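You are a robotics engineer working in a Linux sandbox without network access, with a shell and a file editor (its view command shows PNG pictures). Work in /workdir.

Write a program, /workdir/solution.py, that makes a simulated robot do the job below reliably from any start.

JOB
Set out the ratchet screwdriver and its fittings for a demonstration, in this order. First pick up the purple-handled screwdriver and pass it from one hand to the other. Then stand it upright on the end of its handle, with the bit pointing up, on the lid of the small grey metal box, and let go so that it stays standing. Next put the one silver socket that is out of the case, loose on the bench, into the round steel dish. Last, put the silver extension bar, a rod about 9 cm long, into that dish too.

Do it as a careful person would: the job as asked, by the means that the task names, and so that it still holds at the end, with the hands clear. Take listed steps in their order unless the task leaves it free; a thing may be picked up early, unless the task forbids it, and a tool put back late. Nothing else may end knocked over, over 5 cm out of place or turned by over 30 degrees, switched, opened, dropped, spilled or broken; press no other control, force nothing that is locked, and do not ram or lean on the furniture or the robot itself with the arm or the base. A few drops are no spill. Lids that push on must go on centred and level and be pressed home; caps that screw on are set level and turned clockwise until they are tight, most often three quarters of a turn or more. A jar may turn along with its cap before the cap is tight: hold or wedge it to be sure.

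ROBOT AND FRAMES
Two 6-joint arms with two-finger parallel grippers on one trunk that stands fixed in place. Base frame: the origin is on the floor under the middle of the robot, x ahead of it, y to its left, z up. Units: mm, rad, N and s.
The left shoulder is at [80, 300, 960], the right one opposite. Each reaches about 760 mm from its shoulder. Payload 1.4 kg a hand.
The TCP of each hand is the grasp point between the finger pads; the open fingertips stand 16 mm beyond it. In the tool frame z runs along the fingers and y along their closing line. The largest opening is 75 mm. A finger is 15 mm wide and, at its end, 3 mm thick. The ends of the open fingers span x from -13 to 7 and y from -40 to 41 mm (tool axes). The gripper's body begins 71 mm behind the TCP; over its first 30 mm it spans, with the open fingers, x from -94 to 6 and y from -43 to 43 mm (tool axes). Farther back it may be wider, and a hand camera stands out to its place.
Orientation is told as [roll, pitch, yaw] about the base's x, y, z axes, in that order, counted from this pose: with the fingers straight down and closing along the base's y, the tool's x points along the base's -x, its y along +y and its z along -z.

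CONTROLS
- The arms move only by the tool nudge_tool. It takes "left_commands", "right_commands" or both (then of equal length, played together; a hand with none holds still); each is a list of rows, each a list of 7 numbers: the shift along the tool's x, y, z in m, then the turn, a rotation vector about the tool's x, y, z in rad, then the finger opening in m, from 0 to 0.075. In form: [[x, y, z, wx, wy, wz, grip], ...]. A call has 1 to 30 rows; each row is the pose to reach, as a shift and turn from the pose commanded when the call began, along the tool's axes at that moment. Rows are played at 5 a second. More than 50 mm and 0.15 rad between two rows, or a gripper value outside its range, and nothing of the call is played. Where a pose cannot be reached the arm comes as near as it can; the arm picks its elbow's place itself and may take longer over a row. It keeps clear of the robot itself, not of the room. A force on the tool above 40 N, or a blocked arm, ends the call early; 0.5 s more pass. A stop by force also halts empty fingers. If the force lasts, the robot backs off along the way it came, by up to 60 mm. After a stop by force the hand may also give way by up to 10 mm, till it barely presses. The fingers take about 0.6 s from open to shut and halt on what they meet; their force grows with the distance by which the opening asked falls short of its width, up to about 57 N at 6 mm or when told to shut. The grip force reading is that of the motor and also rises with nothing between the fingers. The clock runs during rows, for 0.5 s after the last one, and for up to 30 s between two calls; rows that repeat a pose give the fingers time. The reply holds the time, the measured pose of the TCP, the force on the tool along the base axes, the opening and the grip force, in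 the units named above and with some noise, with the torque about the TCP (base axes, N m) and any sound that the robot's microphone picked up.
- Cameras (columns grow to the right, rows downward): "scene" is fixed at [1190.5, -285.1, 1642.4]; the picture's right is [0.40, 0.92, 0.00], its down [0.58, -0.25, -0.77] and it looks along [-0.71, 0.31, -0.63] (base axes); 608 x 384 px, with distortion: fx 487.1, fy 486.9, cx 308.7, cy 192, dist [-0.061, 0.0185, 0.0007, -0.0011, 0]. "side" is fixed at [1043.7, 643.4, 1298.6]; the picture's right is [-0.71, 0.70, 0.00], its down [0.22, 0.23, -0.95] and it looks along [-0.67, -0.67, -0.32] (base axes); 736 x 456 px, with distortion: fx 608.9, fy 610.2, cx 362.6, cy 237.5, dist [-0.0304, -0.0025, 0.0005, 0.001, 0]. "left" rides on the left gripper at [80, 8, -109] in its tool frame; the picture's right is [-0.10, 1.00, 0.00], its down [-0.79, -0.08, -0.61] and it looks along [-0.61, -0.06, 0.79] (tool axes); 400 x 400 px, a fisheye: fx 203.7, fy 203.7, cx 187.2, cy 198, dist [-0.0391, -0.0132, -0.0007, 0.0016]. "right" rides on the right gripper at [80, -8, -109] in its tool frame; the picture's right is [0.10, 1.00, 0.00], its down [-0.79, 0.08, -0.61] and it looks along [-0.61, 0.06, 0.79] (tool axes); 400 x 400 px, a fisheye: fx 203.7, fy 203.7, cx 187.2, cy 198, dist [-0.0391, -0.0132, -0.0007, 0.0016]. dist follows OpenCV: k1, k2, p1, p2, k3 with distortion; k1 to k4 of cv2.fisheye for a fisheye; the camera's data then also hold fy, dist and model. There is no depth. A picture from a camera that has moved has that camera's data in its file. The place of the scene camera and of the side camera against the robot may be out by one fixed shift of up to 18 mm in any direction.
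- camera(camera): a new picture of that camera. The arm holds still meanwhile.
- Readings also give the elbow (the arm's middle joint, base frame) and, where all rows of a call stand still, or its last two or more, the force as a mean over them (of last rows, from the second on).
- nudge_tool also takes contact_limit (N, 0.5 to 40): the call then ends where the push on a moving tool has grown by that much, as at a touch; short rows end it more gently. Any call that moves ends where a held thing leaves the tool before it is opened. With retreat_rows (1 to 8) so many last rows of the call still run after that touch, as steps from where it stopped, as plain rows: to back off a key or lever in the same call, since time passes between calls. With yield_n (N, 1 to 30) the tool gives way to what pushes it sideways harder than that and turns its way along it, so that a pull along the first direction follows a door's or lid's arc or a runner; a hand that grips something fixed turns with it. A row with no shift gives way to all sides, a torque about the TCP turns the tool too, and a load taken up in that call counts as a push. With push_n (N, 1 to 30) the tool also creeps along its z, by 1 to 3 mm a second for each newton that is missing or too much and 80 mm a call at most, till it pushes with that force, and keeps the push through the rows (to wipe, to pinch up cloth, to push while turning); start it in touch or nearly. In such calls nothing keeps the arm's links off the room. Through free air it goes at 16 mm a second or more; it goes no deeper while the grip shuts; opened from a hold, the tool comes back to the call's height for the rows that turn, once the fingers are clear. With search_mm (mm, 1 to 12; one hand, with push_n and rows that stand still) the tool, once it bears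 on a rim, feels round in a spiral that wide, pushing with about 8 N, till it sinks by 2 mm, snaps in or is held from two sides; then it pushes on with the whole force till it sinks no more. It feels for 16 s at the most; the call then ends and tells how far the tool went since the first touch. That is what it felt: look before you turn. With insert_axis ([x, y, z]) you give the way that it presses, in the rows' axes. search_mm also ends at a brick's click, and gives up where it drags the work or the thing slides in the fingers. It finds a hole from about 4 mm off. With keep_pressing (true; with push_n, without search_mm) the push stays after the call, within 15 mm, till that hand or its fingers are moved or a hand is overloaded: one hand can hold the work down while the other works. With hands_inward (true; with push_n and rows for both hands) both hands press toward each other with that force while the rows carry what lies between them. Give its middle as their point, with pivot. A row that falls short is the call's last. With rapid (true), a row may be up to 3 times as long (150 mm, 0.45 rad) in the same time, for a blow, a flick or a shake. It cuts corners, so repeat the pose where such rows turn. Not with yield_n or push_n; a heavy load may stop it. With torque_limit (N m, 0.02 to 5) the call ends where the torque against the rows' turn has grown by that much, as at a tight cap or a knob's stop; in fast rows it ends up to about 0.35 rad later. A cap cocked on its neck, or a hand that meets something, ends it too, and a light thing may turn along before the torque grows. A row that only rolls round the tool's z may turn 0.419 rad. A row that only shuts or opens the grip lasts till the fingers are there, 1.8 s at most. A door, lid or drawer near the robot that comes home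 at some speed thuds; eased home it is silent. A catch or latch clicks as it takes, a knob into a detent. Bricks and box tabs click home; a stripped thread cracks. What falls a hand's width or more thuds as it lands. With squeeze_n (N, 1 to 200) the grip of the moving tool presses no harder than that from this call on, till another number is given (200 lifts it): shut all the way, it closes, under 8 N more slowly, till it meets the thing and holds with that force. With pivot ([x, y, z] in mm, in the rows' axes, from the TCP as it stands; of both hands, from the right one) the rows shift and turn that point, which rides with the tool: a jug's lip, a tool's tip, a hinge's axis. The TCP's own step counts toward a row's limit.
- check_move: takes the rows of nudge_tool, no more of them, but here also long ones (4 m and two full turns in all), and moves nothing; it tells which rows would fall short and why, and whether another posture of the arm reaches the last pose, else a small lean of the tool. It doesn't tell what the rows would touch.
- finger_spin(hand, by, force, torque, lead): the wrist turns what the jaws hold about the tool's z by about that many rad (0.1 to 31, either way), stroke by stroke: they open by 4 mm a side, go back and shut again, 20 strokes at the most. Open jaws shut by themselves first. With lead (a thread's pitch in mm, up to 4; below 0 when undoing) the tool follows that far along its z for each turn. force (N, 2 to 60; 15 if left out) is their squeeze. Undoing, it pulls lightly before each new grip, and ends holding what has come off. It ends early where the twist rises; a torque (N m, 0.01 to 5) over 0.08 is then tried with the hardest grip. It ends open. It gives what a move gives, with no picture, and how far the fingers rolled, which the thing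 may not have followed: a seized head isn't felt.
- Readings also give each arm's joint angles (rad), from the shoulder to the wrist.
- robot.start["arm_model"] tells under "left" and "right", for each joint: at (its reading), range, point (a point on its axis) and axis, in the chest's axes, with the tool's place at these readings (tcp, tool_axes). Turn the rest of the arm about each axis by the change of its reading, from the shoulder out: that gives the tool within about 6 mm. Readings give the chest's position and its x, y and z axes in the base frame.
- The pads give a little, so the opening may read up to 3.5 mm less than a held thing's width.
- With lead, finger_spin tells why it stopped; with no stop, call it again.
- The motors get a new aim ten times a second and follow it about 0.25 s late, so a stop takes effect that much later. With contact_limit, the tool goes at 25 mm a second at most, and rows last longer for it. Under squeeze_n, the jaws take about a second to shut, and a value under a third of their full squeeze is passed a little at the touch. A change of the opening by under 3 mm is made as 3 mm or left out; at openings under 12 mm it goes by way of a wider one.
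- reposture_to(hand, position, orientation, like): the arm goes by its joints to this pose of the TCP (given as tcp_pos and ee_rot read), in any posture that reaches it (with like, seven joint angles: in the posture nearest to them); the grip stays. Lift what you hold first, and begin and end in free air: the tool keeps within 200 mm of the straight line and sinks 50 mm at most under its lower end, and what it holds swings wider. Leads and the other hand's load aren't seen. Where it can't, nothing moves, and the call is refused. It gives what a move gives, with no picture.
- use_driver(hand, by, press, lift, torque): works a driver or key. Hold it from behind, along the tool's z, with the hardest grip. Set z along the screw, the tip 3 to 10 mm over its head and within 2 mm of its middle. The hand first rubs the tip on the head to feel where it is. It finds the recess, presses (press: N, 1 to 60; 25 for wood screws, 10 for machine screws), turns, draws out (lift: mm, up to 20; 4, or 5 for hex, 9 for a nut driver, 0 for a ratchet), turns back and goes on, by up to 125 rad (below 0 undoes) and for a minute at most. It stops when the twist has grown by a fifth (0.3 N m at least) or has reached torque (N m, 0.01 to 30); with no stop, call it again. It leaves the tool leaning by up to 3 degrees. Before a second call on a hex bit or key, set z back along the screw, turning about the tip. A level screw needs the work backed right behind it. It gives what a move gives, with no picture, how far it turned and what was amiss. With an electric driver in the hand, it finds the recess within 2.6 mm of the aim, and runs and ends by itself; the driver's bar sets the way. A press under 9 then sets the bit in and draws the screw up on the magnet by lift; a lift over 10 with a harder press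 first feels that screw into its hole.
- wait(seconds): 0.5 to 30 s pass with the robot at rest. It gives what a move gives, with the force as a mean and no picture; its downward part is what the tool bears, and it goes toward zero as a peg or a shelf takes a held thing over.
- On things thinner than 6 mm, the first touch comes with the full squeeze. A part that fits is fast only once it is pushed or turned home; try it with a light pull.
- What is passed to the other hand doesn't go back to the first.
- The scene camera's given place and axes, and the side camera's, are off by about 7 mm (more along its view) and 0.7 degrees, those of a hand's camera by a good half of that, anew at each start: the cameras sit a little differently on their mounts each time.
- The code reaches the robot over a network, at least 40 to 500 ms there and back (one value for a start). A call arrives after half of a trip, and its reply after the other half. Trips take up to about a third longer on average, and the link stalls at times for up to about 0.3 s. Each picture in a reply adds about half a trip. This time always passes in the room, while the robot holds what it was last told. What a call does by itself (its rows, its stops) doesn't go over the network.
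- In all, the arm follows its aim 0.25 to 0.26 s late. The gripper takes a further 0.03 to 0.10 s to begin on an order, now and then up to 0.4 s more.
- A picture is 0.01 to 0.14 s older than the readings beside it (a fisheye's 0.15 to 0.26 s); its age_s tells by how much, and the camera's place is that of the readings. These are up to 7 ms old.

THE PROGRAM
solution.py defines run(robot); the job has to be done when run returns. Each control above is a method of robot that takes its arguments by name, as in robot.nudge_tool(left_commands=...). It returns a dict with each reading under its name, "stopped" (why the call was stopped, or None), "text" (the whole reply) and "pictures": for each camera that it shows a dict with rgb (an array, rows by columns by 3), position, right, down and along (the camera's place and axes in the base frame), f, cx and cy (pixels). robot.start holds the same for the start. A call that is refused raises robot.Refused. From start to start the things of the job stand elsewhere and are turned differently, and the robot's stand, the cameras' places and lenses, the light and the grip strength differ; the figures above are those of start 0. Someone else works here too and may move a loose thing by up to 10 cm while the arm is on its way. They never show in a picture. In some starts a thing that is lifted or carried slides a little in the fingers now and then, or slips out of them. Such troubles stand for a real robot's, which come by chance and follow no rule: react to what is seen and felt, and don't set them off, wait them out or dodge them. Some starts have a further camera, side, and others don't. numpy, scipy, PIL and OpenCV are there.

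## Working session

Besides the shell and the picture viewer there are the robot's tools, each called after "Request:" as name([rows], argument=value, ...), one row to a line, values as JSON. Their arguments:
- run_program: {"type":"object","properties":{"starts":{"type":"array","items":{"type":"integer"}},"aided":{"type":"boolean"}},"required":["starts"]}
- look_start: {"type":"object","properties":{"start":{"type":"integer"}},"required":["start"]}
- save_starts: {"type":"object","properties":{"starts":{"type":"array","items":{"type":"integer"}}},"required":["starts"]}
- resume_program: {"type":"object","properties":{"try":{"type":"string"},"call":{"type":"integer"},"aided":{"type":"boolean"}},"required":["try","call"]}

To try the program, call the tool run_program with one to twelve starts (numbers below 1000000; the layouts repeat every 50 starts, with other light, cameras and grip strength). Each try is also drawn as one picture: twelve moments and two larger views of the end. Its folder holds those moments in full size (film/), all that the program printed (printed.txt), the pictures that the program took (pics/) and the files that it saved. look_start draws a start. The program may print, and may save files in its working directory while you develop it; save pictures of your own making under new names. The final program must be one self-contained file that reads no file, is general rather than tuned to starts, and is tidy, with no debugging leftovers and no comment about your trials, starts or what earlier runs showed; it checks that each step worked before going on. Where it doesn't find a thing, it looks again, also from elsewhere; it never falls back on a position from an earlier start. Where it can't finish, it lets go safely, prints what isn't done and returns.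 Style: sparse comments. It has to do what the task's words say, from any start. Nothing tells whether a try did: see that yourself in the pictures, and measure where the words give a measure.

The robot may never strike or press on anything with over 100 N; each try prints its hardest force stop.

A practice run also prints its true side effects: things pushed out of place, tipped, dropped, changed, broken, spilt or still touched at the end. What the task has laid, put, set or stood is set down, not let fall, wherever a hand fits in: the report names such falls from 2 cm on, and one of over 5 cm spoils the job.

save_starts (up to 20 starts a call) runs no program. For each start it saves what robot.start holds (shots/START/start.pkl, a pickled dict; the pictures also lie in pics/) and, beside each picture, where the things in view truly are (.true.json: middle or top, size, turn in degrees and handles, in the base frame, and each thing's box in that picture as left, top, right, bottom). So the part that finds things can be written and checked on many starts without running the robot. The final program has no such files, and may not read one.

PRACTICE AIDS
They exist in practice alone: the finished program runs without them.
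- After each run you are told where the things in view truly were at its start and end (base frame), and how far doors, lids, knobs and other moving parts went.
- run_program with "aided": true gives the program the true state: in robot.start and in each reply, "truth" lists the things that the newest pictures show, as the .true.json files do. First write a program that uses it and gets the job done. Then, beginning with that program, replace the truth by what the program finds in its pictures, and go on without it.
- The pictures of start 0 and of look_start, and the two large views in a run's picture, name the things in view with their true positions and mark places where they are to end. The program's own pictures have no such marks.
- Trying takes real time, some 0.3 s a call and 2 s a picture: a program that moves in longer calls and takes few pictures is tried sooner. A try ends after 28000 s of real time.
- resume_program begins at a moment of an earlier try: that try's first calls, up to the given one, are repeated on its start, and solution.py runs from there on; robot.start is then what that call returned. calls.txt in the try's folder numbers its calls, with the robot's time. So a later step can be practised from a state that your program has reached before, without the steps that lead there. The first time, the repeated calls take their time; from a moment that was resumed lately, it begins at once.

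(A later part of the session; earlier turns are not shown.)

```bash
cd /workdir; cat src/30_view.py src/40_world.py
```

```text
# ---------------------------------------------------------------- pictures

AREA = np.array([[280, -700], [920, 500]])
# Seen from above: height, half length, half width, corner radius, gap to the plain bench around it.
MARKS = dict(box=(LID, 60, 40, 4, 4), dish=(DISH_RIM, 75, 75, 75, 4), socket=(BENCH + 20, 9, 9, 9, 9),
             bar=(BENCH + 6, 44, 5, 2, 7), driver=(BENCH + 16, 50, 14, 6, 10))


def resting(name, x, y, yaw):
    """The ways in which a thing seen at this spot can rest on the bench."""
    if name == 'driver':
        return [lying(x - 57 * np.cos(yaw), y - 57 * np.sin(yaw), BENCH + 14.5, yaw, 0.03)]
    if name == 'bar':
        return [lying(x, y, BENCH + 5.8, a, -0.03) for a in (yaw, yaw + np.pi)]
    if name == 'socket':
        return [pose([x, y, BENCH + 12.5])] + [lying(x, y, BENCH + 9, a) for a in np.arange(4) * np.pi / 4]
    return [pose([x, y, BENCH], about(Z, yaw))]


def sample(image, uv):
    flat = uv.reshape(-1, uv.shape[-2], 2).astype(np.float32)
    values = cv2.remap(image, flat, None, cv2.INTER_LINEAR, borderMode=cv2.BORDER_REPLICATE)
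    return values.reshape(uv.shape[:-1] + image.shape[2:])


class View:
    def __init__(self, name, picture):
        self.name, self.lens = name, picture
        axes = np.array([picture['right'], picture['down'], picture['along']]).T
        self.stated = pose(picture['position'], Rotation.from_matrix(axes).as_matrix())
        self.camera = self.stated
        self.rgb = cv2.GaussianBlur(picture['rgb'].astype(np.float32), (0, 0), 0.6)
        r, g, b = np.log(self.rgb + 8).transpose(2, 0, 1)
        v, u = np.indices(g.shape)
        self.field = (np.hypot(u - picture['cx'], v - picture['cy']) < 207) | (picture['model'] != 'fisheye')
        self.cover([])
        warm = r - b
        wood = (warm > 0.25) & (r > g) & (g > b) & (g > np.log(60)) & (self.rgb[..., 0] < 250)
        self.usable = wood.mean() > 0.04 or name in HANDS
        tan, tint, light = (np.median(c[wood]) if wood.any() else 0.0 for c in (warm, g - (r + b) / 2, g))
        metal = np.clip((tan - warm - 0.04) / 0.3, 0, 1)
        purple = np.clip((np.minimum(r, b + 0.1) - g + tint - 0.1) / 0.25, 0, 1)
        self.colours = np.dstack([0 * metal, metal * (1 - purple), purple, light - g]).astype(np.float32)

    @property
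    def eye(self):
        return self.camera[:3, 3]

    def project(self, points):
        x, y, z = np.moveaxis((points - self.eye) @ self.camera[:3, :3], -1, 0)
        k = self.lens['dist']
        if self.lens['model'] == 'fisheye':
            r = np.maximum(np.hypot(x, y), 1e-9)
            t = np.minimum(np.arctan2(r, z), 1.5)
            scale = t * np.polyval([k[3], k[2], k[1], k[0], 1], t * t) / r
            u, v = x * scale, y * scale
        else:
            x, y = (np.clip(c / np.maximum(z, 1), -1.5, 1.5) for c in (x, y))
            r2 = x * x + y * y
            scale = np.polyval([k[4], k[1], k[0], 1], r2)
            u = x * scale + 2 * k[2] * x * y + k[3] * (r2 + 2 * x * x)
            v = y * scale + 2 * k[3] * x * y + k[2] * (r2 + 2 * y * y)
        return np.stack([self.lens['cx'] + self.lens['f'] * u, self.lens['cy'] + self.lens['fy'] * v], -1)

    def cover(self, groups):
        """Leave out of account what lies behind these convex groups of balls."""
        self.free = self.field.astype(np.float32)
        angle = np.arange(8) * np.pi / 4
        for centres, radii in groups:
            ahead = unit(centres - self.eye) @ self.camera[:3, 2] > 0.25
            rims = np.c_[np.cos(angle), np.sin(angle)] @ self.camera[:3, :2].T * radii[ahead, None, None]
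            if ahead.any():
                uv = self.project(centres[ahead, None] + rims).reshape(-1, 2)
                cv2.fillConvexPoly(self.free, cv2.convexHull(np.rint(uv).astype(np.int32)), 0)

    def shows(self, uv):
        inside = np.all((uv > 2) & (uv < np.array(self.free.shape[::-1]) - 3), -1)
        return inside & (sample(self.free, uv) > 0.9)

    def hues(self, x, y, z):
        """How metal, purple and dark these places are, and whether they are seen."""
        uv = self.project(np.stack(np.broadcast_arrays(x, y, z), -1))
        seen = self.shows(uv).astype(np.float32)
        return *np.moveaxis(sample(self.colours, uv)[..., METAL:], -1, 0) * seen, seen

    def brink(self):
        """Where the bench's near edge runs."""
        x, y = np.meshgrid(np.arange(AREA[0, 0], 390, 3.0), np.arange(*AREA[:, 1], 8.0), indexing='ij')
        metal, purple, dark, seen = self.hues(x, y, BENCH)
        plain = (seen * (metal + purple < 0.3) * (dark < 0.6)).sum(1)
        return x[(seen.sum(1) > 10) & (plain < 0.4 * seen.sum(1)), 0].max(initial=AREA[0, 0])

    def shaft(self, x, y):
        """How plainly a shaft leads away from a handle at this spot, and its bearing."""
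        yaw, run = np.arange(120)[:, None] * np.pi / 60, np.arange(85, 155, 7)
        left, middle, right = (self.hues(x + run * np.cos(yaw) - side * np.sin(yaw),
                                         y + run * np.sin(yaw) + side * np.cos(yaw), BENCH + 19) for side in (-25, 0, 25))
        line = (middle[0] - np.maximum(*(metal + purple + 1 - seen for metal, purple, _, seen in (left, right)))).mean(1)
        return line.max(), yaw[line.argmax(), 0]

    def scan(self, name, area):
        """Likely resting poses of a thing, from its colour against the plain bench around it."""
        height, length, width, corner, gap = MARKS[name]
        cell = 4 if length > 55 else 2
        x, y = np.meshgrid(*(np.arange(low, high, cell, float) for low, high in area.T), indexing='ij')
        metal, purple, dark, seen = self.hues(x, y, height)
        brink = self.brink()
        seen *= x + (x - self.eye[0]) * (height - BENCH) / max(self.eye[2] - height, 1) > brink + 4
        span = int((np.hypot(length, width) + gap + 14) / cell)
        u, v = np.mgrid[-span:span + 1, -span:span + 1] * cell

        def mean(value, zone):
            return cv2.filter2D(value, -1, zone / zone.sum(), borderType=cv2.BORDER_CONSTANT)

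        yaws, scores = np.arange(18 if length != width else 1) * np.pi / 18, []
        for yaw in yaws:
            a, b = np.abs(u * np.cos(yaw) + v * np.sin(yaw)), np.abs(v * np.cos(yaw) - u * np.sin(yaw))
            out = np.hypot(np.maximum(a - length + corner, 0), np.maximum(b - width + corner, 0)) - corner
            around = (out > gap) & (out < gap + 14)
            share = mean(seen, around) + 0.01
            clutter = (mean((metal + purple) * seen, around) + 0.03) / share
            own = purple if name == 'driver' else metal * (seen if length < 45 else 1)
            scores.append(mean(own, out < 0) - clutter * (1 if length > 45 else 2))
        best, turned = np.max(scores, 0), yaws[np.argmax(scores, 0)]
        if name == 'socket':
            best = np.minimum(best, 3 * (cv2.dilate(dark, np.uint8(out < 0)) - mean(dark * seen, around) / share))
        reach = np.hypot(x - BASES['left'][0], np.abs(y) - BASES['left'][1])
        best[(x < brink + 5) | (reach > 740 + 100 * (name == 'dish'))] = 0
        found = []
        for _ in range(4):
            at = np.unravel_index(best.argmax(), best.shape)
            mark, yaw = best[at], turned[at]
            if name == 'driver':
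                line, yaw = self.shaft(x[at], y[at])
                mark = min(mark, line)
            if mark > 0.2:
                found += [(mark, T) for T in resting(name, x[at], y[at], yaw)]
            best[np.hypot(x - x[at], y - y[at]) < length + 10] = 0
        return found

    def edges(self, uv, normal, colour, reach):
        """Place and weight of the edges that cross each normal, which points out of the thing."""
        steps = np.arange(-reach - 2.5, reach + 2.6, 0.5)
        line = uv[:, None] + steps[:, None] * normal[:, None]
        side = normal[:, None, ::-1] * [1, -1]
        rgb = sum(sample(self.rgb, line + k * side) for k in (-1, 0, 1)) / 3
        change = rgb[:, 2:] - rgb[:, :-2]
        mean = change.mean(-1)
        size = np.sqrt(mean ** 2 + 3 * ((change - mean[..., None]) ** 2).sum(-1))
        before, here, after = size[:, 3:-5], size[:, 4:-4], size[:, 5:-3]
        peak = (here > before) & (here >= after)
        place = steps[5:-5] + 0.25 * (before - after) / np.minimum(before - 2 * here + after, -1e-6) * peak
        contrast = (here / (0.03 * rgb[:, 5:-5].mean(-1) + 1.5)) ** 2
        hue = sample(self.colours, line)[np.arange(len(uv)), :, colour]
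        step = hue[:, 1:-9] - hue[:, 9:-1]
        faint, strong = np.clip(0.5 + 1.5 * step, 0.15, 1), np.clip(0.1 + 2 * step, 0.05, 1)
        match = np.choose(colour[:, None], [0.7, faint, strong, strong])
        return place, peak * match * contrast / (1 + contrast)

    def trace(self, outline, T):
        """Visible outline points with their normals, and how far a twist of T moves them along those."""
        rows = outline(apply(inv(T), self.eye[None])[0])
        points, tangent, inward = apply(T, rows[:, :3]), rows[:, 3:6] @ T[:3, :3].T, rows[:, 6:9] @ T[:3, :3].T
        uv = self.project(points)
        normal = unit(self.project(points + 0.1 * tangent) - uv)[:, ::-1] * [1, -1]
        normal *= np.where(((self.project(points + 0.1 * inward) - uv) * normal).sum(1) > 0, -1, 1)[:, None]
        slide = np.stack([((self.project(points + 0.1 * axis) - uv) * normal).sum(1) * 10 for axis in np.eye(3)], 1)
        seen = self.shows(uv)
        jacobian = np.hstack([slide, np.cross(points - T[:3, 3], slide)])
        return uv[seen], normal[seen], rows[seen, 9].astype(int), jacobian[seen], seen.mean()

    def fit(self, outline, prior, spread, start, limit):
        """Fit an outline to the picture's edges: its pose, the information gained, the share that matches."""
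        rng = np.random.default_rng(0)
        firmness, T = inv(spread), start
        jacobian = self.trace(outline, T)[3]
        first = np.clip(2.5 * np.sqrt((jacobian @ spread * jacobian).sum(1).max(initial=0)), 4, limit)
        for reach in [r for r in np.rint(first / [1, 2, 4, 8]) if r > 2] + [2]:
            uv, normal, colour, jacobian, share = self.trace(outline, T)
            if share < 0.35:
                return T, np.zeros((6, 6)), 0.0
            place, weight = self.edges(uv, normal, colour, reach)
            away, gain, twist = twist_to(prior, T), 25 / len(uv), np.zeros(6)
            if reach > 2:
                offsets = np.arange(-reach - 1, reach + 1.1, 0.5)
                table = (weight[:, None] * np.exp(-(place[:, None] - offsets[:, None]) ** 2 / 1.5)).max(-1)
                table[:, [0, -1]] = 0
                scatter = inv(firmness + jacobian.T @ jacobian / len(uv) * 12 / reach ** 2)
                for count in (2000, 600, 400, 300, 300):
                    tries = twist + rng.standard_normal((count, 6)) @ np.linalg.cholesky(scatter).T
                    cell = np.clip(np.rint((tries @ jacobian.T - offsets[0]) * 2), 0, len(offsets) - 1).astype(int)
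                    score = 3 * gain * table[np.arange(len(uv)), cell].sum(1)
                    score -= 0.5 * ((tries + away) @ firmness * (tries + away)).sum(1)
                    best = tries[np.argsort(-score)[:20]]
                    twist, scatter = best[0], 0.8 * np.cov(best.T) + 0.15 * scatter
            for width in (1.0, 0.8, 0.7, 0.7):
                moved = jacobian @ twist
                near = weight * np.exp(-0.5 * ((place - moved[:, None]) / width) ** 2)
                chosen = np.arange(len(uv)), near.argmax(1)
                weighted = jacobian * (near[chosen] * gain / 0.4 ** 2)[:, None]
                information = weighted.T @ jacobian
                twist = np.linalg.solve(information + firmness, weighted.T @ place[chosen] - firmness @ away)
            T = twisted(T, twist)
        return T, information, float(near[chosen].mean())



# ---------------------------------------------------------------- what is known

PLAY, DRIFT = np.radians([0.35, 0.4])
DOUBTS = {'scene eye': doubt([11, 11, 14], 0.6), 'side eye': doubt([11, 11, 14], 0.6)}
for _hand in HANDS:
    DOUBTS[_hand] = np.diag(np.radians([0.7, 1.0, 1.0, 2.2, 1.6, 2.6]) ** 2)
    DOUBTS[_hand + ' play'] = PLAY ** 2 * np.eye(6)
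    DOUBTS[_hand + ' eye'] = doubt([3.5, 3.5, 4.5], 0.35)
SLOT = {name: slice(6 * i, 6 * i + 6) for i, name in enumerate([*DOUBTS, *OUTLINES])}
SLANT = dict(driver=2.5, socket=4, bar=3, dish=0.6, box=0.6, fingers=0.5)
MATCH = dict(driver=0.33, socket=0.42, bar=0.42, dish=0.5, box=0.48)


class World:
    """Kalman filter over the errors of the joints and cameras and the poses of the things."""

    def __init__(self):
        self.state = np.zeros(6 * len(SLOT))
        self.spread = np.zeros((len(self.state),) * 2)
        for name, block in DOUBTS.items():
            self.spread[SLOT[name], SLOT[name]] = block
        self.joints, self.opening, self.things, self.holder, self.merit = {}, {}, {}, {}, {}

    def read(self, reply):
        for hand in HANDS:
            axes = Rotation.from_euler('xyz', reply[hand + '_ee_rot']).as_matrix() * [-1, 1, -1]
            q = inverse(hand, pose(reply[hand + '_tcp_pos'], axes))
            moved = np.abs(q - self.joints.get(hand, q))
            play, keep = SLOT[hand + ' play'], np.ones(len(self.state))
            keep[play] = np.exp(-moved / 0.05)
            self.state *= keep
            self.spread *= np.outer(keep, keep)
            self.spread[play, play] += np.diag(1 - keep[play] ** 2) * PLAY ** 2
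            self.spread[SLOT[hand], SLOT[hand]] += np.diag(moved) * DRIFT ** 2
            self.joints[hand], self.opening[hand] = q, reply[hand + '_grip_width']

    def offset(self, hand, state=None):
        state = self.state if state is None else state
        return state[..., SLOT[hand]] + state[..., SLOT[hand + ' play']]

    def angles(self, hand):
        return self.joints[hand] + self.offset(hand)

    def tool(self, hand, state=None):
        return forward(hand, self.joints[hand] + self.offset(hand, state))

    def camera(self, view, state):
        T, error = view.stated, state[..., SLOT[view.name + ' eye']]
        if view.name in HANDS:
            T = self.tool(view.name, state) @ inv(forward(view.name, self.joints[view.name])) @ T
        return T @ pose(error[..., :3], turn(error[..., 3:]))

    def thing(self, name, state=None):
        T = twisted(self.things[name], (self.state if state is None else state)[..., SLOT[name]])
        return self.tool(self.holder[name], state) @ T if name in self.holder else T

    def held_by(self, hand):
        return next((name for name, holder in self.holder.items() if holder == hand), None)

    def in_hand(self, name):
        return twisted(self.things[name], self.state[SLOT[name]])

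    def forget(self, name):
        for record in (self.things, self.holder, self.merit):
            record.pop(name, None)
        self.state[SLOT[name]] = self.spread[SLOT[name]] = self.spread[:, SLOT[name]] = 0

    def put(self, name, T, spread):
        self.forget(name)
        self.things[name], self.spread[SLOT[name], SLOT[name]] = T, spread

    def grip(self, name, hand):
        """The pads centre the thing's axis between them."""
        T = inv(self.tool(hand)) @ self.thing(name)
        along, flat = T[:3, 3] @ T[:3, 2], unit(T[:3, 2] * [1, 0, 1])
        place = (T[:3, 3] - along * T[:3, 2]) * [1, 0, 1] + along * flat
        self.put(name, pose(place, aligning(T[:3, 2], flat) @ T[:3, :3]), doubt(0.5, 1.0))
        self.holder[name] = hand
        self.loosen(name, 3, 4)

    def loosen(self, name, shift, degrees):
        """Allow for a slide between the pads."""
        lever = np.eye(6)
        lever[:3, 3:] = -skew(self.in_hand(name)[:3, 3])
        self.spread[SLOT[name], SLOT[name]] += lever @ doubt([shift, 0, shift], [0, degrees, 0]) @ lever.T

    def expect(self, view, name, where):
        """The pose at which something should appear, its change with the state, and its spread."""
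        states = self.state + np.vstack([0 * self.state, 1e-4 * np.eye(len(self.state))])
        cameras = self.camera(view, states)
        view.camera = cameras[0]
        T = cameras[0] @ inv(cameras) @ where(states)
        turns = Rotation.from_matrix(T[1:, :3, :3] @ T[0, :3, :3].T).as_rotvec()
        change = np.c_[T[1:, :3, 3] - T[0, :3, 3], turns].T / 1e-4
        return T[0], change, change @ self.spread @ change.T + fit_noise(view, name, T[0])

    def measure(self, view, name, where, start=None, limit=12):
        prior, change, spread = self.expect(view, name, where)
        T, information, match = view.fit(OUTLINES.get(name, fingers_outline), prior, spread,
                                         prior if start is None else start, limit)
        gain = self.spread @ change.T @ inv(spread)
        self.state += gain @ twist_to(prior, T)
        self.spread -= gain @ (spread - inv(inv(spread) + information)) @ gain.T
        return match

    def calibrate(self, view):
        trial = copy.deepcopy(self)
        view.cover([])
        if trial.measure(view, 'fingers', lambda state: trial.tool(view.name, state)) > 0.5:
            vars(self).update(vars(trial))

    def screen(self, view, name, depth=np.inf):
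        """Mask the arms and the other things that stand nearer to the camera than depth."""
        view.camera = self.camera(view, self.state)
        groups = [(centres, radii + (1.5 if hand == view.name else 4)) for hand in HANDS
                  for centres, radii in arm_balls(hand, self.angles(hand), self.opening[hand])]
        groups += [(apply(self.thing(other), points), np.full(len(points), 5.0))
                   for other in self.things if other != name for points in skin(other)]
        view.cover([group for group in groups if np.linalg.norm(group[0] - view.eye, axis=1).min() < depth])

    def attempt(self, view, name, start=None):
        """A copy of the world with the thing fitted, where it is expected or from another start."""
        trial = copy.deepcopy(self)

        def where(state):
            return trial.thing(name, state)

        if start is not None:
            if name in self.things:
                prior, _, spread = self.expect(view, name, where)
                start = pose(start[:3, 3], nearest_axes(name, start, prior))
                away = twist_to(prior, start)
            if name not in self.things or away @ inv(spread + doubt(5, 5)) @ away > 16:
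                trial.put(name, start, doubt([30, 30, 0.6], [0.4, 0.4, 20]))
        T = trial.thing(name) if start is None else start
        self.screen(view, name, np.linalg.norm(T[:3, 3] - view.eye))
        return trial.measure(view, name, where, start, 24 if start is None else 9), trial

    def locate(self, view, name, search):
        """Refine the thing's pose from a picture, or find it anew on the bench; tell how well it matched."""
        view.camera = self.camera(view, self.state)
        match, best, area, leader = 0.0, None, AREA, MATCH[name] + 0.2
        if name in self.things:
            match, best = self.attempt(view, name)
            if match > MATCH[name]:
                area, leader = np.clip(self.thing(name)[:2, 3] + [[-170], [170]], *AREA), match + 0.4
            elif view.trace(OUTLINES[name], self.thing(name))[4] < 0.7:
                leader = max(leader, self.merit.get(name, 0))
        if search and name not in self.holder:
            self.screen(view, name)
            for mark, start in view.scan(name, area):
                rival, trial = self.attempt(view, name, start)
                merit = rival + 0.4 * mark - 0.08 * (name == 'socket' and start[2, 2] < 0.5)
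                if rival > MATCH[name] and merit > leader:
                    leader, match, best = merit, rival, trial
                    best.merit[name] = merit
        if match <= MATCH[name]:
            return 0.0
        vars(self).update(vars(best))
        return match


def fit_noise(view, name, T):
    """What a fit may be out by, however sharp the edges: most of all in depth and in slant."""
    arm = T[:3, 2] * (65 if name == 'driver' else 0)
    sight = T[:3, 3] + arm - view.eye
    along = np.outer(unit(sight), unit(sight))
    noise, lever = doubt(0.4, 0.2), np.eye(6)
    noise[:3, :3] += sight @ sight * (0.012 ** 2 * along + (0.6 / view.lens['f']) ** 2 * (np.eye(3) - along))
    noise[3:, 3:] += np.radians(SLANT[name]) ** 2 * (np.eye(3) - along)
    lever[:3, 3:] = skew(arm)
    return lever @ noise @ lever.T


def nearest_axes(name, T, reference):
    """Of the axes that show the thing as T does, those nearest to the reference's."""
    if name == 'box':
        return T[:3, :3] @ about(Z, np.pi * (T[:3, 0] @ reference[:3, 0] < 0))
    axis = T[:3, 2] * (-1 if name == 'socket' and T[:3, 2] @ reference[:3, 2] < 0 else 1)
    return aligning(reference[:3, 2], axis) @ reference[:3, :3]
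```

```bash
cd /workdir; cat src/50_plan.py src/60_rig.py
```

```text
# ---------------------------------------------------------------- planning

STRIDE = np.array([520, 480, 380, 230, 190, 110])
OPENING = dict(driver=WIDE, socket=40, bar=32)
PAD = dict(driver=np.zeros(3), socket=np.array([0, 0, 6.0]), bar=np.array([3, 0, 14.0]))
# A grasp is: place along the thing's axis, angle round it, lean toward its far end, and a sign for which end that is.
# For each use: the usual grasp and the bounds.
GRASPS = {use: np.array(rows, float) for use, rows in dict(
    offer=[(39, 0, 0.5, 1), (37, -0.05, 0.4, 1), (41, 0.05, 0.8, 1)],
    stand=[(78, 0, -0.06, 1), (76, -0.05, -0.1, 1), (79, 0.05, 0.04, 1)],
    driver=[(76, 0, 0.35, 1), (72, -0.05, 0, -1), (80, 0.05, 0.8, 1)],
    socket=[(0, 0, 0.75, 1), (0, -0.05, 0, -1), (0, 0.05, 0.9, 1)],
    bar=[(24, 0, 0.78, 1), (0, -0.05, 0, -1), (30, 0.05, 0.92, 1)]).items()}


def spare(world, hand, q, opening, near=None, lift=0.0):
    """Room in mm, for each set of joint angles: from the limits, the bench, each thing and the other arm.

    Less room is asked around the thing named near, and what is held counts as raised by lift."""
    groups, load = arm_balls(hand, q, opening), world.held_by(hand)
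    tool = forward(hand, q)
    centres, radii = np.concatenate([c for c, _ in groups], 1), np.concatenate([r for _, r in groups])
    radii = radii + np.minimum(1.5 + 0.05 * np.linalg.norm(centres - tool[:, None, :3, 3], axis=-1), 13)
    if load:
        points = apply(tool @ world.in_hand(load), np.vstack(skin(load))) + lift * Z
        centres, radii = np.concatenate([points, centres], 1), np.c_[np.full(points.shape[:2], 3.0), radii]
    tips = np.linalg.norm(centres - tool[:, None, :3, 3], axis=-1) < 20 + opening / 2
    above = (centres[..., 2] - BENCH - radii + 6 * tips)[:, :-len(groups[-1][1])]
    room = [150 * np.minimum(q - LOWEST, HIGHEST - q).min(1), above.min(1)]
    for name in world.things:
        if name != load:
            T = world.thing(name)
            extra = 12 * (name == 'driver' and name != near and T[2, 2] > 0.7) - (name == near)
            room.append((distance(name, T, centres) - radii).min(1) - extra)
    other = OTHER[hand]
    if other in world.joints:
        balls, sizes = map(np.concatenate, zip(*arm_balls(other, world.angles(other), world.opening[other])))
        gaps = cdist(centres.reshape(-1, 3), balls)
        gaps -= sizes
        room.append((gaps.min(1).reshape(radii.shape) - radii).min(1))
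    return np.stack(room, 1)


def strain(world, hand, poses, opening, near=None, lift=0.0, comfort=6.0):
    """Cost of passing through these tool poses: under 100 if all can be reached with room to spare."""
    q = [inverse(hand, T) for T in poses]
    excess = np.max([np.maximum(LOWEST - angles, angles - HIGHEST).max(1) for angles in q], 0)
    cost, within = 1000 + 3000 * excess, excess < 0
    if within.any():
        room = np.min([spare(world, hand, angles[within], opening, near, lift) for angles in q], 0)
        cost[within] = 8 * (np.clip(1 - room / comfort, 0, 1) ** 2).sum(1)
        cost[within] += (room.min(1) < 0) * (100 + 10 * np.minimum(-room.min(1), 80))
    return cost


def cheapest(cost, low, high, count=1200):
    """Random search that narrows in on the cheapest choice within the bounds."""
    rng = np.random.default_rng(0)
    low, high = np.array(low, float), np.array(high, float)
    tries = rng.uniform(low, high, (count, len(low)))
    values = cost(tries)
    for _ in range(9):
        order = np.argsort(values)[:24]
        a, b, c = (tries[order[rng.integers(24, size=count // 8)]] for _ in range(3))
        fresh = np.clip(a + 0.6 * (b - c) + rng.normal(0, 0.015, a.shape) * (high - low), low, high)
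        tries, values = np.vstack([tries[order], fresh]), np.r_[values[order], cost(fresh)]
    return tries[values.argmin()], values.min()


def route(world, hand, goal, opening, near=None):
    """Joint waypoints to the goal that keep well clear of everything."""
    start, rng = world.angles(hand), np.random.default_rng(0)
    ends = spare(world, hand, np.array([start, goal]), opening, near)
    wanted = np.r_[0, 45, np.full(ends.shape[1] - 2, 20)]

    def length(a, b):
        return np.linalg.norm((a - b) * STRIDE, axis=-1)

    def clear(a, b, slack):
        q = np.linspace(a, b, 3 + int(length(a, b) / 14))
        asked = np.minimum(*(room + 0.12 * length(q, end)[:, None] for room, end in zip(ends, (start, goal))))
        return (spare(world, hand, q, opening, near) > np.minimum(asked - 2, wanted) - slack).all()

    for slack in (0, 8):
        if clear(start, goal, slack):
            return [goal]
        ways = [[end] + [via for via in end + rng.normal(size=(90, 6)) * rng.uniform(0.05, 0.45, (90, 1))
                         if clear(end, via, slack)] for end in (start, goal)]
        pairs = sorted(((a, b) for a in ways[0] for b in ways[1]),
                       key=lambda p: length(start, p[0]) + length(*p) + length(p[1], goal))
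        for a, b in pairs[:40] + pairs[40::max(len(pairs) // 250, 1)]:
            if clear(a, b, slack):
                return [a, b, goal]
    raise Trouble(f'the {hand} arm has no clear way')


def radial(axis, toward, around, lean):
    """Tool axes for gripping across an axis, coming in along toward, turned round the axis by around."""
    return squared(axis, toward) @ about(Z, around) @ about(Y, np.pi / 2 - lean)


def grasp(name, T, choice):
    along, around, lean, sign = np.moveaxis(choice, -1, 0)
    if np.abs(T[..., 2, 2]).max() > 0.7:
        axes, point = radial(Z, X, around, lean - np.pi / 2), T[..., :3, 3] + 3 * Z
    else:
        axis = T[..., :3, 2] * np.where(sign > 0, 1, -1)[..., None]
        axes = radial(axis, -Z, around, lean)
        point = T[..., :3, 3] + along[..., None] * (T[..., :3, 2] if name == 'driver' else -axis)
    tool = pose(point - axes @ PAD[name], axes)
    tips = np.stack(grid((-6, 7), (-1, 1), [16.3]), 1) * [1, OPENING[name] / 2 + 3, 1]
    return shifted(tool, np.maximum(BENCH + 1.3 - apply(tool, tips)[..., 2].min(-1), 0)[..., None] * Z)


def backed(T, height):
    """The tool drawn up and a little back from a pose."""
    return shifted(T, height * (Z - 0.4 * T[..., :3, 2] * [1, 1, 0]))


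def plan_grasp(world, hand, name, use=None):
    T, (usual, low, high) = world.thing(name), GRASPS[use or name]
    if abs(T[2, 2]) > 0.7:
        low, high = [0, -np.pi, 0, 1], [0, np.pi, 0.95, 1]

    def cost(choice):
        tool = grasp(name, T, choice)
        habit = np.abs(choice - usual) @ [0.15, 0, 14, 0] + 300 * tool[:, 2, 1] ** 2 + 1.5 * inverse(hand, tool)[:, 4] ** 2
        return habit + strain(world, hand, [backed(tool, h) for h in (0, 25, 60)], OPENING[name], name)

    return cheapest(cost, low, high)


def holding(world, hand, name, tool):
    """The world as it will be once the thing is taken from this tool pose."""
    after = copy.deepcopy(world)
    after.put(name, inv(tool) @ world.thing(name), doubt(1, 1))
    after.holder[name] = hand
    return after


def over_dish(world, name, choice):
    """Tool pose for letting go, and the held thing's surface there."""
    yaw, pitch, roll, dx, dy, height = np.moveaxis(choice, -1, 0)
    tool = facing(np.zeros(3), yaw, pitch, roll)
    points = apply(tool @ world.in_hand(name), np.vstack(skin(name)))
    middle, dish = points.mean(-2), world.thing('dish')[:3, 3]
    step = np.stack([dish[0] + dx - middle[..., 0], dish[1] + dy - middle[..., 1],
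                     DISH_FLOOR + height - points[..., 2].min(-1)], -1)
    return shifted(tool, step), points + step[..., None, :]


def plan_release(world, hand, name):
    """Where in the dish the thing can be let go lowest; the cost is mostly its fall in mm."""
    dish, radius = world.thing('dish')[:2, 3], SECTIONS[name][0][2]
    heading = bearing(hand, dish)

    def cost(choice):
        tool, points = over_dish(world, name, choice)
        stray = np.linalg.norm(points[..., :2] - dish, axis=-1).max(1)
        fall = points[..., 2].mean(1) - DISH_FLOOR - (12.5 if name == 'socket' else radius)
        habit = np.maximum(fall, choice[:, 5]) + 4 * choice[:, 2] ** 2 + 30 * np.maximum(stray - 65, 0)
        if name == 'socket':
            habit += 0.06 * np.maximum(38 - np.abs(choice[:, 4] * np.cos(heading) - choice[:, 3] * np.sin(heading)), 0)
        return habit + 0.6 * strain(world, hand, [backed(tool, h) for h in (0, 20, 45)], 2 * radius + 14, 'dish', 8, 4)

    return cheapest(cost, [heading - 1.4, 0.2, -0.7, -55, -55, 0], [heading + 1.4, 1.4, 0.7, 55, 55, 38], 3200)


def plan_stow(world, name):
    """The hand that should take the thing, and whether it should put it in the dish itself."""
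    options = []
    for hand in HANDS:
        apart = alone(world, hand)
        choice, cost = plan_grasp(apart, hand, name)
        if cost < 100:
            after = holding(apart, hand, name, grasp(name, world.thing(name), choice))
            options.append((cost + plan_release(after, hand, name)[1], hand, True))
            near, far = (np.linalg.norm(world.thing('dish')[:3, 3] - BASES[h]) for h in (OTHER[hand], hand))
            if near < far:
                options.append((cost + 22 + np.clip(0.35 * (near - 660), 0, 60), hand, False))
    return min(options, default=(1000, None, False))


def alone(world, hand):
    """The world without the other arm, which can make way."""
    apart = copy.deepcopy(world)
    del apart.joints[OTHER[hand]]
    return apart


def on_bench(world, name, choice):
    """Tool pose that lays the held thing at a spot, turned as wanted, and the thing's pose there."""
    x, y, yaw = np.moveaxis(choice, -1, 0)
    held, hand = world.in_hand(name), world.holder[name]
    down = -world.tool(hand)[2, :3]
    if abs(held[:3, 2] @ down) > 0.7 and name == 'socket':
        own = pose(held[:3, 3], squared(-np.sign(held[:3, 2] @ down) * held[:3, 2], Z))
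        rest = pose(np.stack([x, y, 0 * x + BENCH + 12.5], -1), about(Z, yaw))
    else:
        own = pose(held[:3, 3], squared(held[:3, 2], Z))
        rest = lying(x, y, *dict(driver=(BENCH + 15, yaw, 0.03), bar=(BENCH + 5.8, yaw, -0.03), socket=(BENCH + 9, yaw))[name])
    return shifted(rest @ inv(own), 0.7 * Z), rest


def plan_relay(world, hand, name, taker, use=None):
    """A free spot on the bench where the taker gets a good hold of the thing."""
    later = alone(world, taker)
    later.forget(name)

    def cost(choice):
        tool, rest = on_bench(world, name, choice)
        usual = GRASPS[use or name][0] + choice[:, 2:] * [0, rest[0, 2, 2] > 0.7, 0, 0]
        hold, points = grasp(name, rest, usual), apply(rest, np.vstack(skin(name)))
        crowd = sum(np.maximum(45 - distance(other, later.thing(other), points).min(1), 0) for other in later.things)
        edge = np.maximum(420 - points[..., 0].min(1), 0) + np.maximum(points[..., 0].max(1) - 690, 0)
        return (crowd + edge + 0.01 * np.linalg.norm(tool[:, :3, 3] - world.tool(hand)[:3, 3], axis=1)
                + strain(world, hand, [tool, backed(tool, 60)], OPENING[name], None, 12, 12)
                + strain(later, taker, [hold, backed(hold, 60)], OPENING[name], None, 0, 12))

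    return cheapest(cost, [400, -420, -np.pi], [640, 420, np.pi], 3200)


def plumb(world, foot, yaw):
    """Tool pose that holds the screwdriver upright with its butt at foot."""
    held = world.in_hand('driver')
    return pose(foot, about(Z, yaw)) @ inv(pose(held[:3, 3], squared(held[:3, 2], Z)))


def lid_point(world, spot):
    return apply(world.thing('box'), np.r_[spot, LID - BENCH][None])[0]


def plan_spot(world):
    """The place on the lid, near its middle, where the screwdriver least hinders the rest of the job."""
    def cost(spot):
        after = copy.deepcopy(world)
        after.put('driver', pose(lid_point(world, spot)), doubt(1, 1))
        return sum(plan_stow(after, name)[0] for name in ('socket', 'bar') if name in world.things)

    free = copy.deepcopy(world)
    free.forget('driver')
    best, least = (0, 0), cost((0, 0))
    if least > 6 + sum(plan_stow(free, name)[0] for name in ('socket', 'bar') if name in world.things):
        for spot in ((-26, -10), (-26, 10), (26, -10), (26, 10)):
            value = cost(spot) + 4
            if value < least:
                best, least = spot, value
    return best


def withdrawn(tool):
    return shifted(tool @ pose(-50 * Z), 35 * Z)


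def plan_stand(world, hand, spot):
    def cost(choice):
        tool = plumb(world, lid_point(world, spot), choice[:, 0])
        poses = [tool, shifted(tool, 40 * Z), withdrawn(tool)]
        return strain(world, hand, poses, WIDE, 'box', 12, 15) + 4 * (choice[:, 0] + 0.5 * SIDE[hand]) ** 2

    return cheapest(cost, [-2], [2], 200)


def second_hold(world, giver, tool, choice):
    """The taker's tool pose on the handle, across from the giver's."""
    along, around, lean = np.moveaxis(choice, -1, 0)
    T = tool @ world.in_hand('driver')
    axes = radial(T[..., :3, 2], -tool[..., :3, 2], around * SIDE[giver], lean)
    return pose(T[..., :3, 3] + along[..., None] * T[..., :3, 2], axes)


def plan_offer(world, giver):
    """The giver's tool pose that offers the screwdriver level and low over the bench."""
    held, side, apart = world.in_hand('driver'), SIDE[giver], alone(world, giver)
    own, later = pose(held[:3, 3], squared(held[:3, 2], Z)), alone(world, OTHER[giver])
    later.forget('driver')

    def offer(choice):
        x, y, z, yaw, slope, swing = np.moveaxis(choice, -1, 0)[:6]
        return lying(x, y, z, yaw, slope) @ pose(np.zeros(3), about(Z, -side * swing)) @ inv(own)

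    def cost(choice):
        tool = offer(choice)
        hold = second_hold(world, giver, tool, GRASPS['stand'][0, :3] + choice[:, 6:] * [0, 1, 0])
        habit = np.abs(choice - [440, 0, 965, 0, 0.1, 1.0, -1.1]) @ [0.05, 0.02, 0.15, 5, 10, 8, 8]
        return (habit + strain(apart, giver, [tool, tool @ pose(-80 * Z)], WIDE, None, 0, 25)
                + strain(later, OTHER[giver], [hold, hold @ pose(-80 * Z)], WIDE, None, 0, 25))

    choice, value = cheapest(cost, [390, -150, 955, -0.5, 0, 0.6, -1.3], [500, 150, 1040, 0.5, 0.7, 1.3, -0.6], 2400)
    return offer(choice), value


def plan_take(world, taker):
    giver, (usual, low, high) = OTHER[taker], GRASPS['stand'][:, :3]

    def cost(choice):
        hold = second_hold(world, giver, world.tool(giver), choice)
        habit = np.abs(choice - usual - [0, -1.1, 0]) @ [0.6, 5, 50]
        return habit + sum(strain(world, taker, [hold @ pose(-back * Z)], opening, 'driver', 0, 12)
                           for back, opening in ((80, WIDE), (0, WIDE), (0, 42))) / 2

    return cheapest(cost, low + [0, -1.4, 0], high + [3, -0.3, 0], 400)


def plan_view(world, hand, target, heading, span, slope):
    """A tool pose whose camera sees the target on about that heading and slope, from about that far."""
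    def tool(choice):
        yaw, pitch, dip, far = np.moveaxis(choice, -1, 0)
        sight = about(Z, yaw) @ about(Y, dip) @ X
        return facing(target - far[..., None] * sight, yaw, pitch) @ pose([-80, 0, 109])

    def cost(choice):
        rise = np.pi / 2 - choice[:, 1] - choice[:, 2]
        habit = 30 * (choice[:, 0] - heading) ** 2 + 0.08 * np.abs(choice[:, 3] - span) + 60 * (rise - 0.3) ** 2
        return habit + 10 * (choice[:, 2] - slope) ** 2 + strain(world, hand, [tool(choice)], WIDE, None, 0, 35)

    choice, value = cheapest(cost, [heading - 1, 0.2, slope - 0.3, span - 30], [heading + 1, 1.5, slope + 0.6, span + 160], 600)
    return tool(choice), value



# ---------------------------------------------------------------- moving and looking

WIDTHS = dict(driver=(25, 36), socket=(13.5, 27), bar=(5.5, 13.5))


class Rig:
    def __init__(self, robot):
        self.robot, self.world = robot, World()
        self.world.read(robot.start)
        self.fixed = [name for name in robot.start['pictures'] if name not in HANDS]
        self.aim = {hand: forward(hand, self.world.joints[hand]) for hand in HANDS}
        self.lag = {hand: np.zeros(6) for hand in HANDS}
        self.jaws = dict.fromkeys(HANDS, WIDE)
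        self.reply = robot.start

    def note(self, hand, reply):
        self.reply = reply
        self.world.read(reply)
        halted = reply['stopped'] or ('out of reach' in reply['text'] and 'out of reach')
        for arm in HANDS:
            if reply['stopped'] or (halted and arm == hand):
                self.aim[arm] = forward(arm, self.world.joints[arm])
            self.lag[arm] = np.clip(inverse(arm, self.aim[arm]) - self.world.joints[arm], -0.09, 0.09)
        for name, holder in list(self.world.holder.items()):
            if self.jaws[holder] == 0 and self.world.opening[holder] < WIDTHS[name][0] - 2:
                self.world.forget(name)
                raise Trouble(f'the {name} has left the {holder} hand')
        if halted:
            raise Trouble(f'the {hand} arm was halted: {halted}')

    def play(self, hand, poses):
        poses = np.concatenate([poses, poses[-1:], poses[-1:]])
        for batch in np.array_split(poses, np.ceil(len(poses) / 30)):
            steps = inv(self.aim[hand]) @ batch
            rows = np.c_[steps[:, :3, 3] / 1000, Rotation.from_matrix(steps[:, :3, :3]).as_rotvec(),
                         np.full(len(batch), self.jaws[hand] / 1000)]
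            reply = self.robot.nudge_tool(**{hand + '_commands': rows.tolist()})
            self.aim[hand] = batch[-1]
            self.note(hand, reply)

    def command(self, hand, angles):
        """The joint angles to ask for, so that the arm truly comes to rest at these."""
        asked = angles - self.world.offset(hand) + self.lag[hand]
        return np.clip(asked, LOWEST - [0.06, 0.06, 0.2, 0.06, 0.06, 0.08], HIGHEST + 0.06)

    def travel(self, hand, tool, near=None):
        """Go to a tool pose round whatever is in the way."""
        way = route(self.world, hand, inverse(hand, tool), self.world.opening[hand], near)
        stops = [inverse(hand, self.aim[hand])] + [self.command(hand, q) for q in way]
        fine = forward(hand, np.vstack([np.linspace(a, b, 200) for a, b in zip(stops, stops[1:])]))
        steps = inv(fine[:-1]) @ fine[1:]
        effort = np.maximum(np.linalg.norm(steps[:, :3, 3], axis=1) / 30,
                            Rotation.from_matrix(steps[:, :3, :3]).magnitude() / 0.1).cumsum()
        share = np.linspace(0, 1, 3 + int(1.25 * effort[-1]))[1:]
        share -= 0.25 * np.sin(2 * np.pi * share) / (2 * np.pi)
        self.play(hand, fine[1:][np.searchsorted(effort, share * effort[-1]).clip(max=len(effort) - 1)])

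    def slide(self, hand, tool, step=14, within=np.inf):
        """Go straight to a tool pose, and correct until it is reached within so many mm."""
        for _ in range(4):
            twist = twist_to(self.aim[hand], forward(hand, self.command(hand, inverse(hand, tool))))
            count = 1 + int(max(np.linalg.norm(twist[:3]) / step, np.linalg.norm(twist[3:]) / 0.07))
            self.play(hand, twisted(self.aim[hand], np.linspace(0, twist, count + 1)[1:]))
            if apart_by(self.world.tool(hand), tool) < within:
                return

    def clasp(self, hand, opening):
        self.jaws[hand] = opening
        self.play(hand, self.aim[hand][None])

    def realign(self, hand):
        """Make the robot's commanded pose the known one again; the hand must be in free air."""
        T = self.aim[hand]
        angles = Rotation.from_matrix(T[:3, :3] * [-1, 1, -1]).as_euler('xyz')
        try:
            reply = self.robot.reposture_to(hand=hand, position=T[:3, 3].tolist(), orientation=angles.tolist(),
                                            like=list(self.reply[hand + '_joint angles']))
        except self.robot.Refused:
            return
        self.note(hand, reply)

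    def look(self, camera, names, search=(), picture=None):
        """Take a picture and tell which of these things it shows; those in search may be anywhere."""
        world = self.world
        view = View(camera, picture or self.robot.camera(camera=camera)['pictures'][camera])
        if not view.usable:
            return set()
        if camera in HANDS and world.opening[camera] > WIDE - 1:
            world.calibrate(view)
        return {name for name in OUTLINES if name in names and (name in search or name in world.things)
                and world.locate(view, name, name in search)}


def apart_by(A, B):
    twist = twist_to(A, B)
    return max(np.linalg.norm(twist[:3]), 100 * np.linalg.norm(twist[3:]))
```

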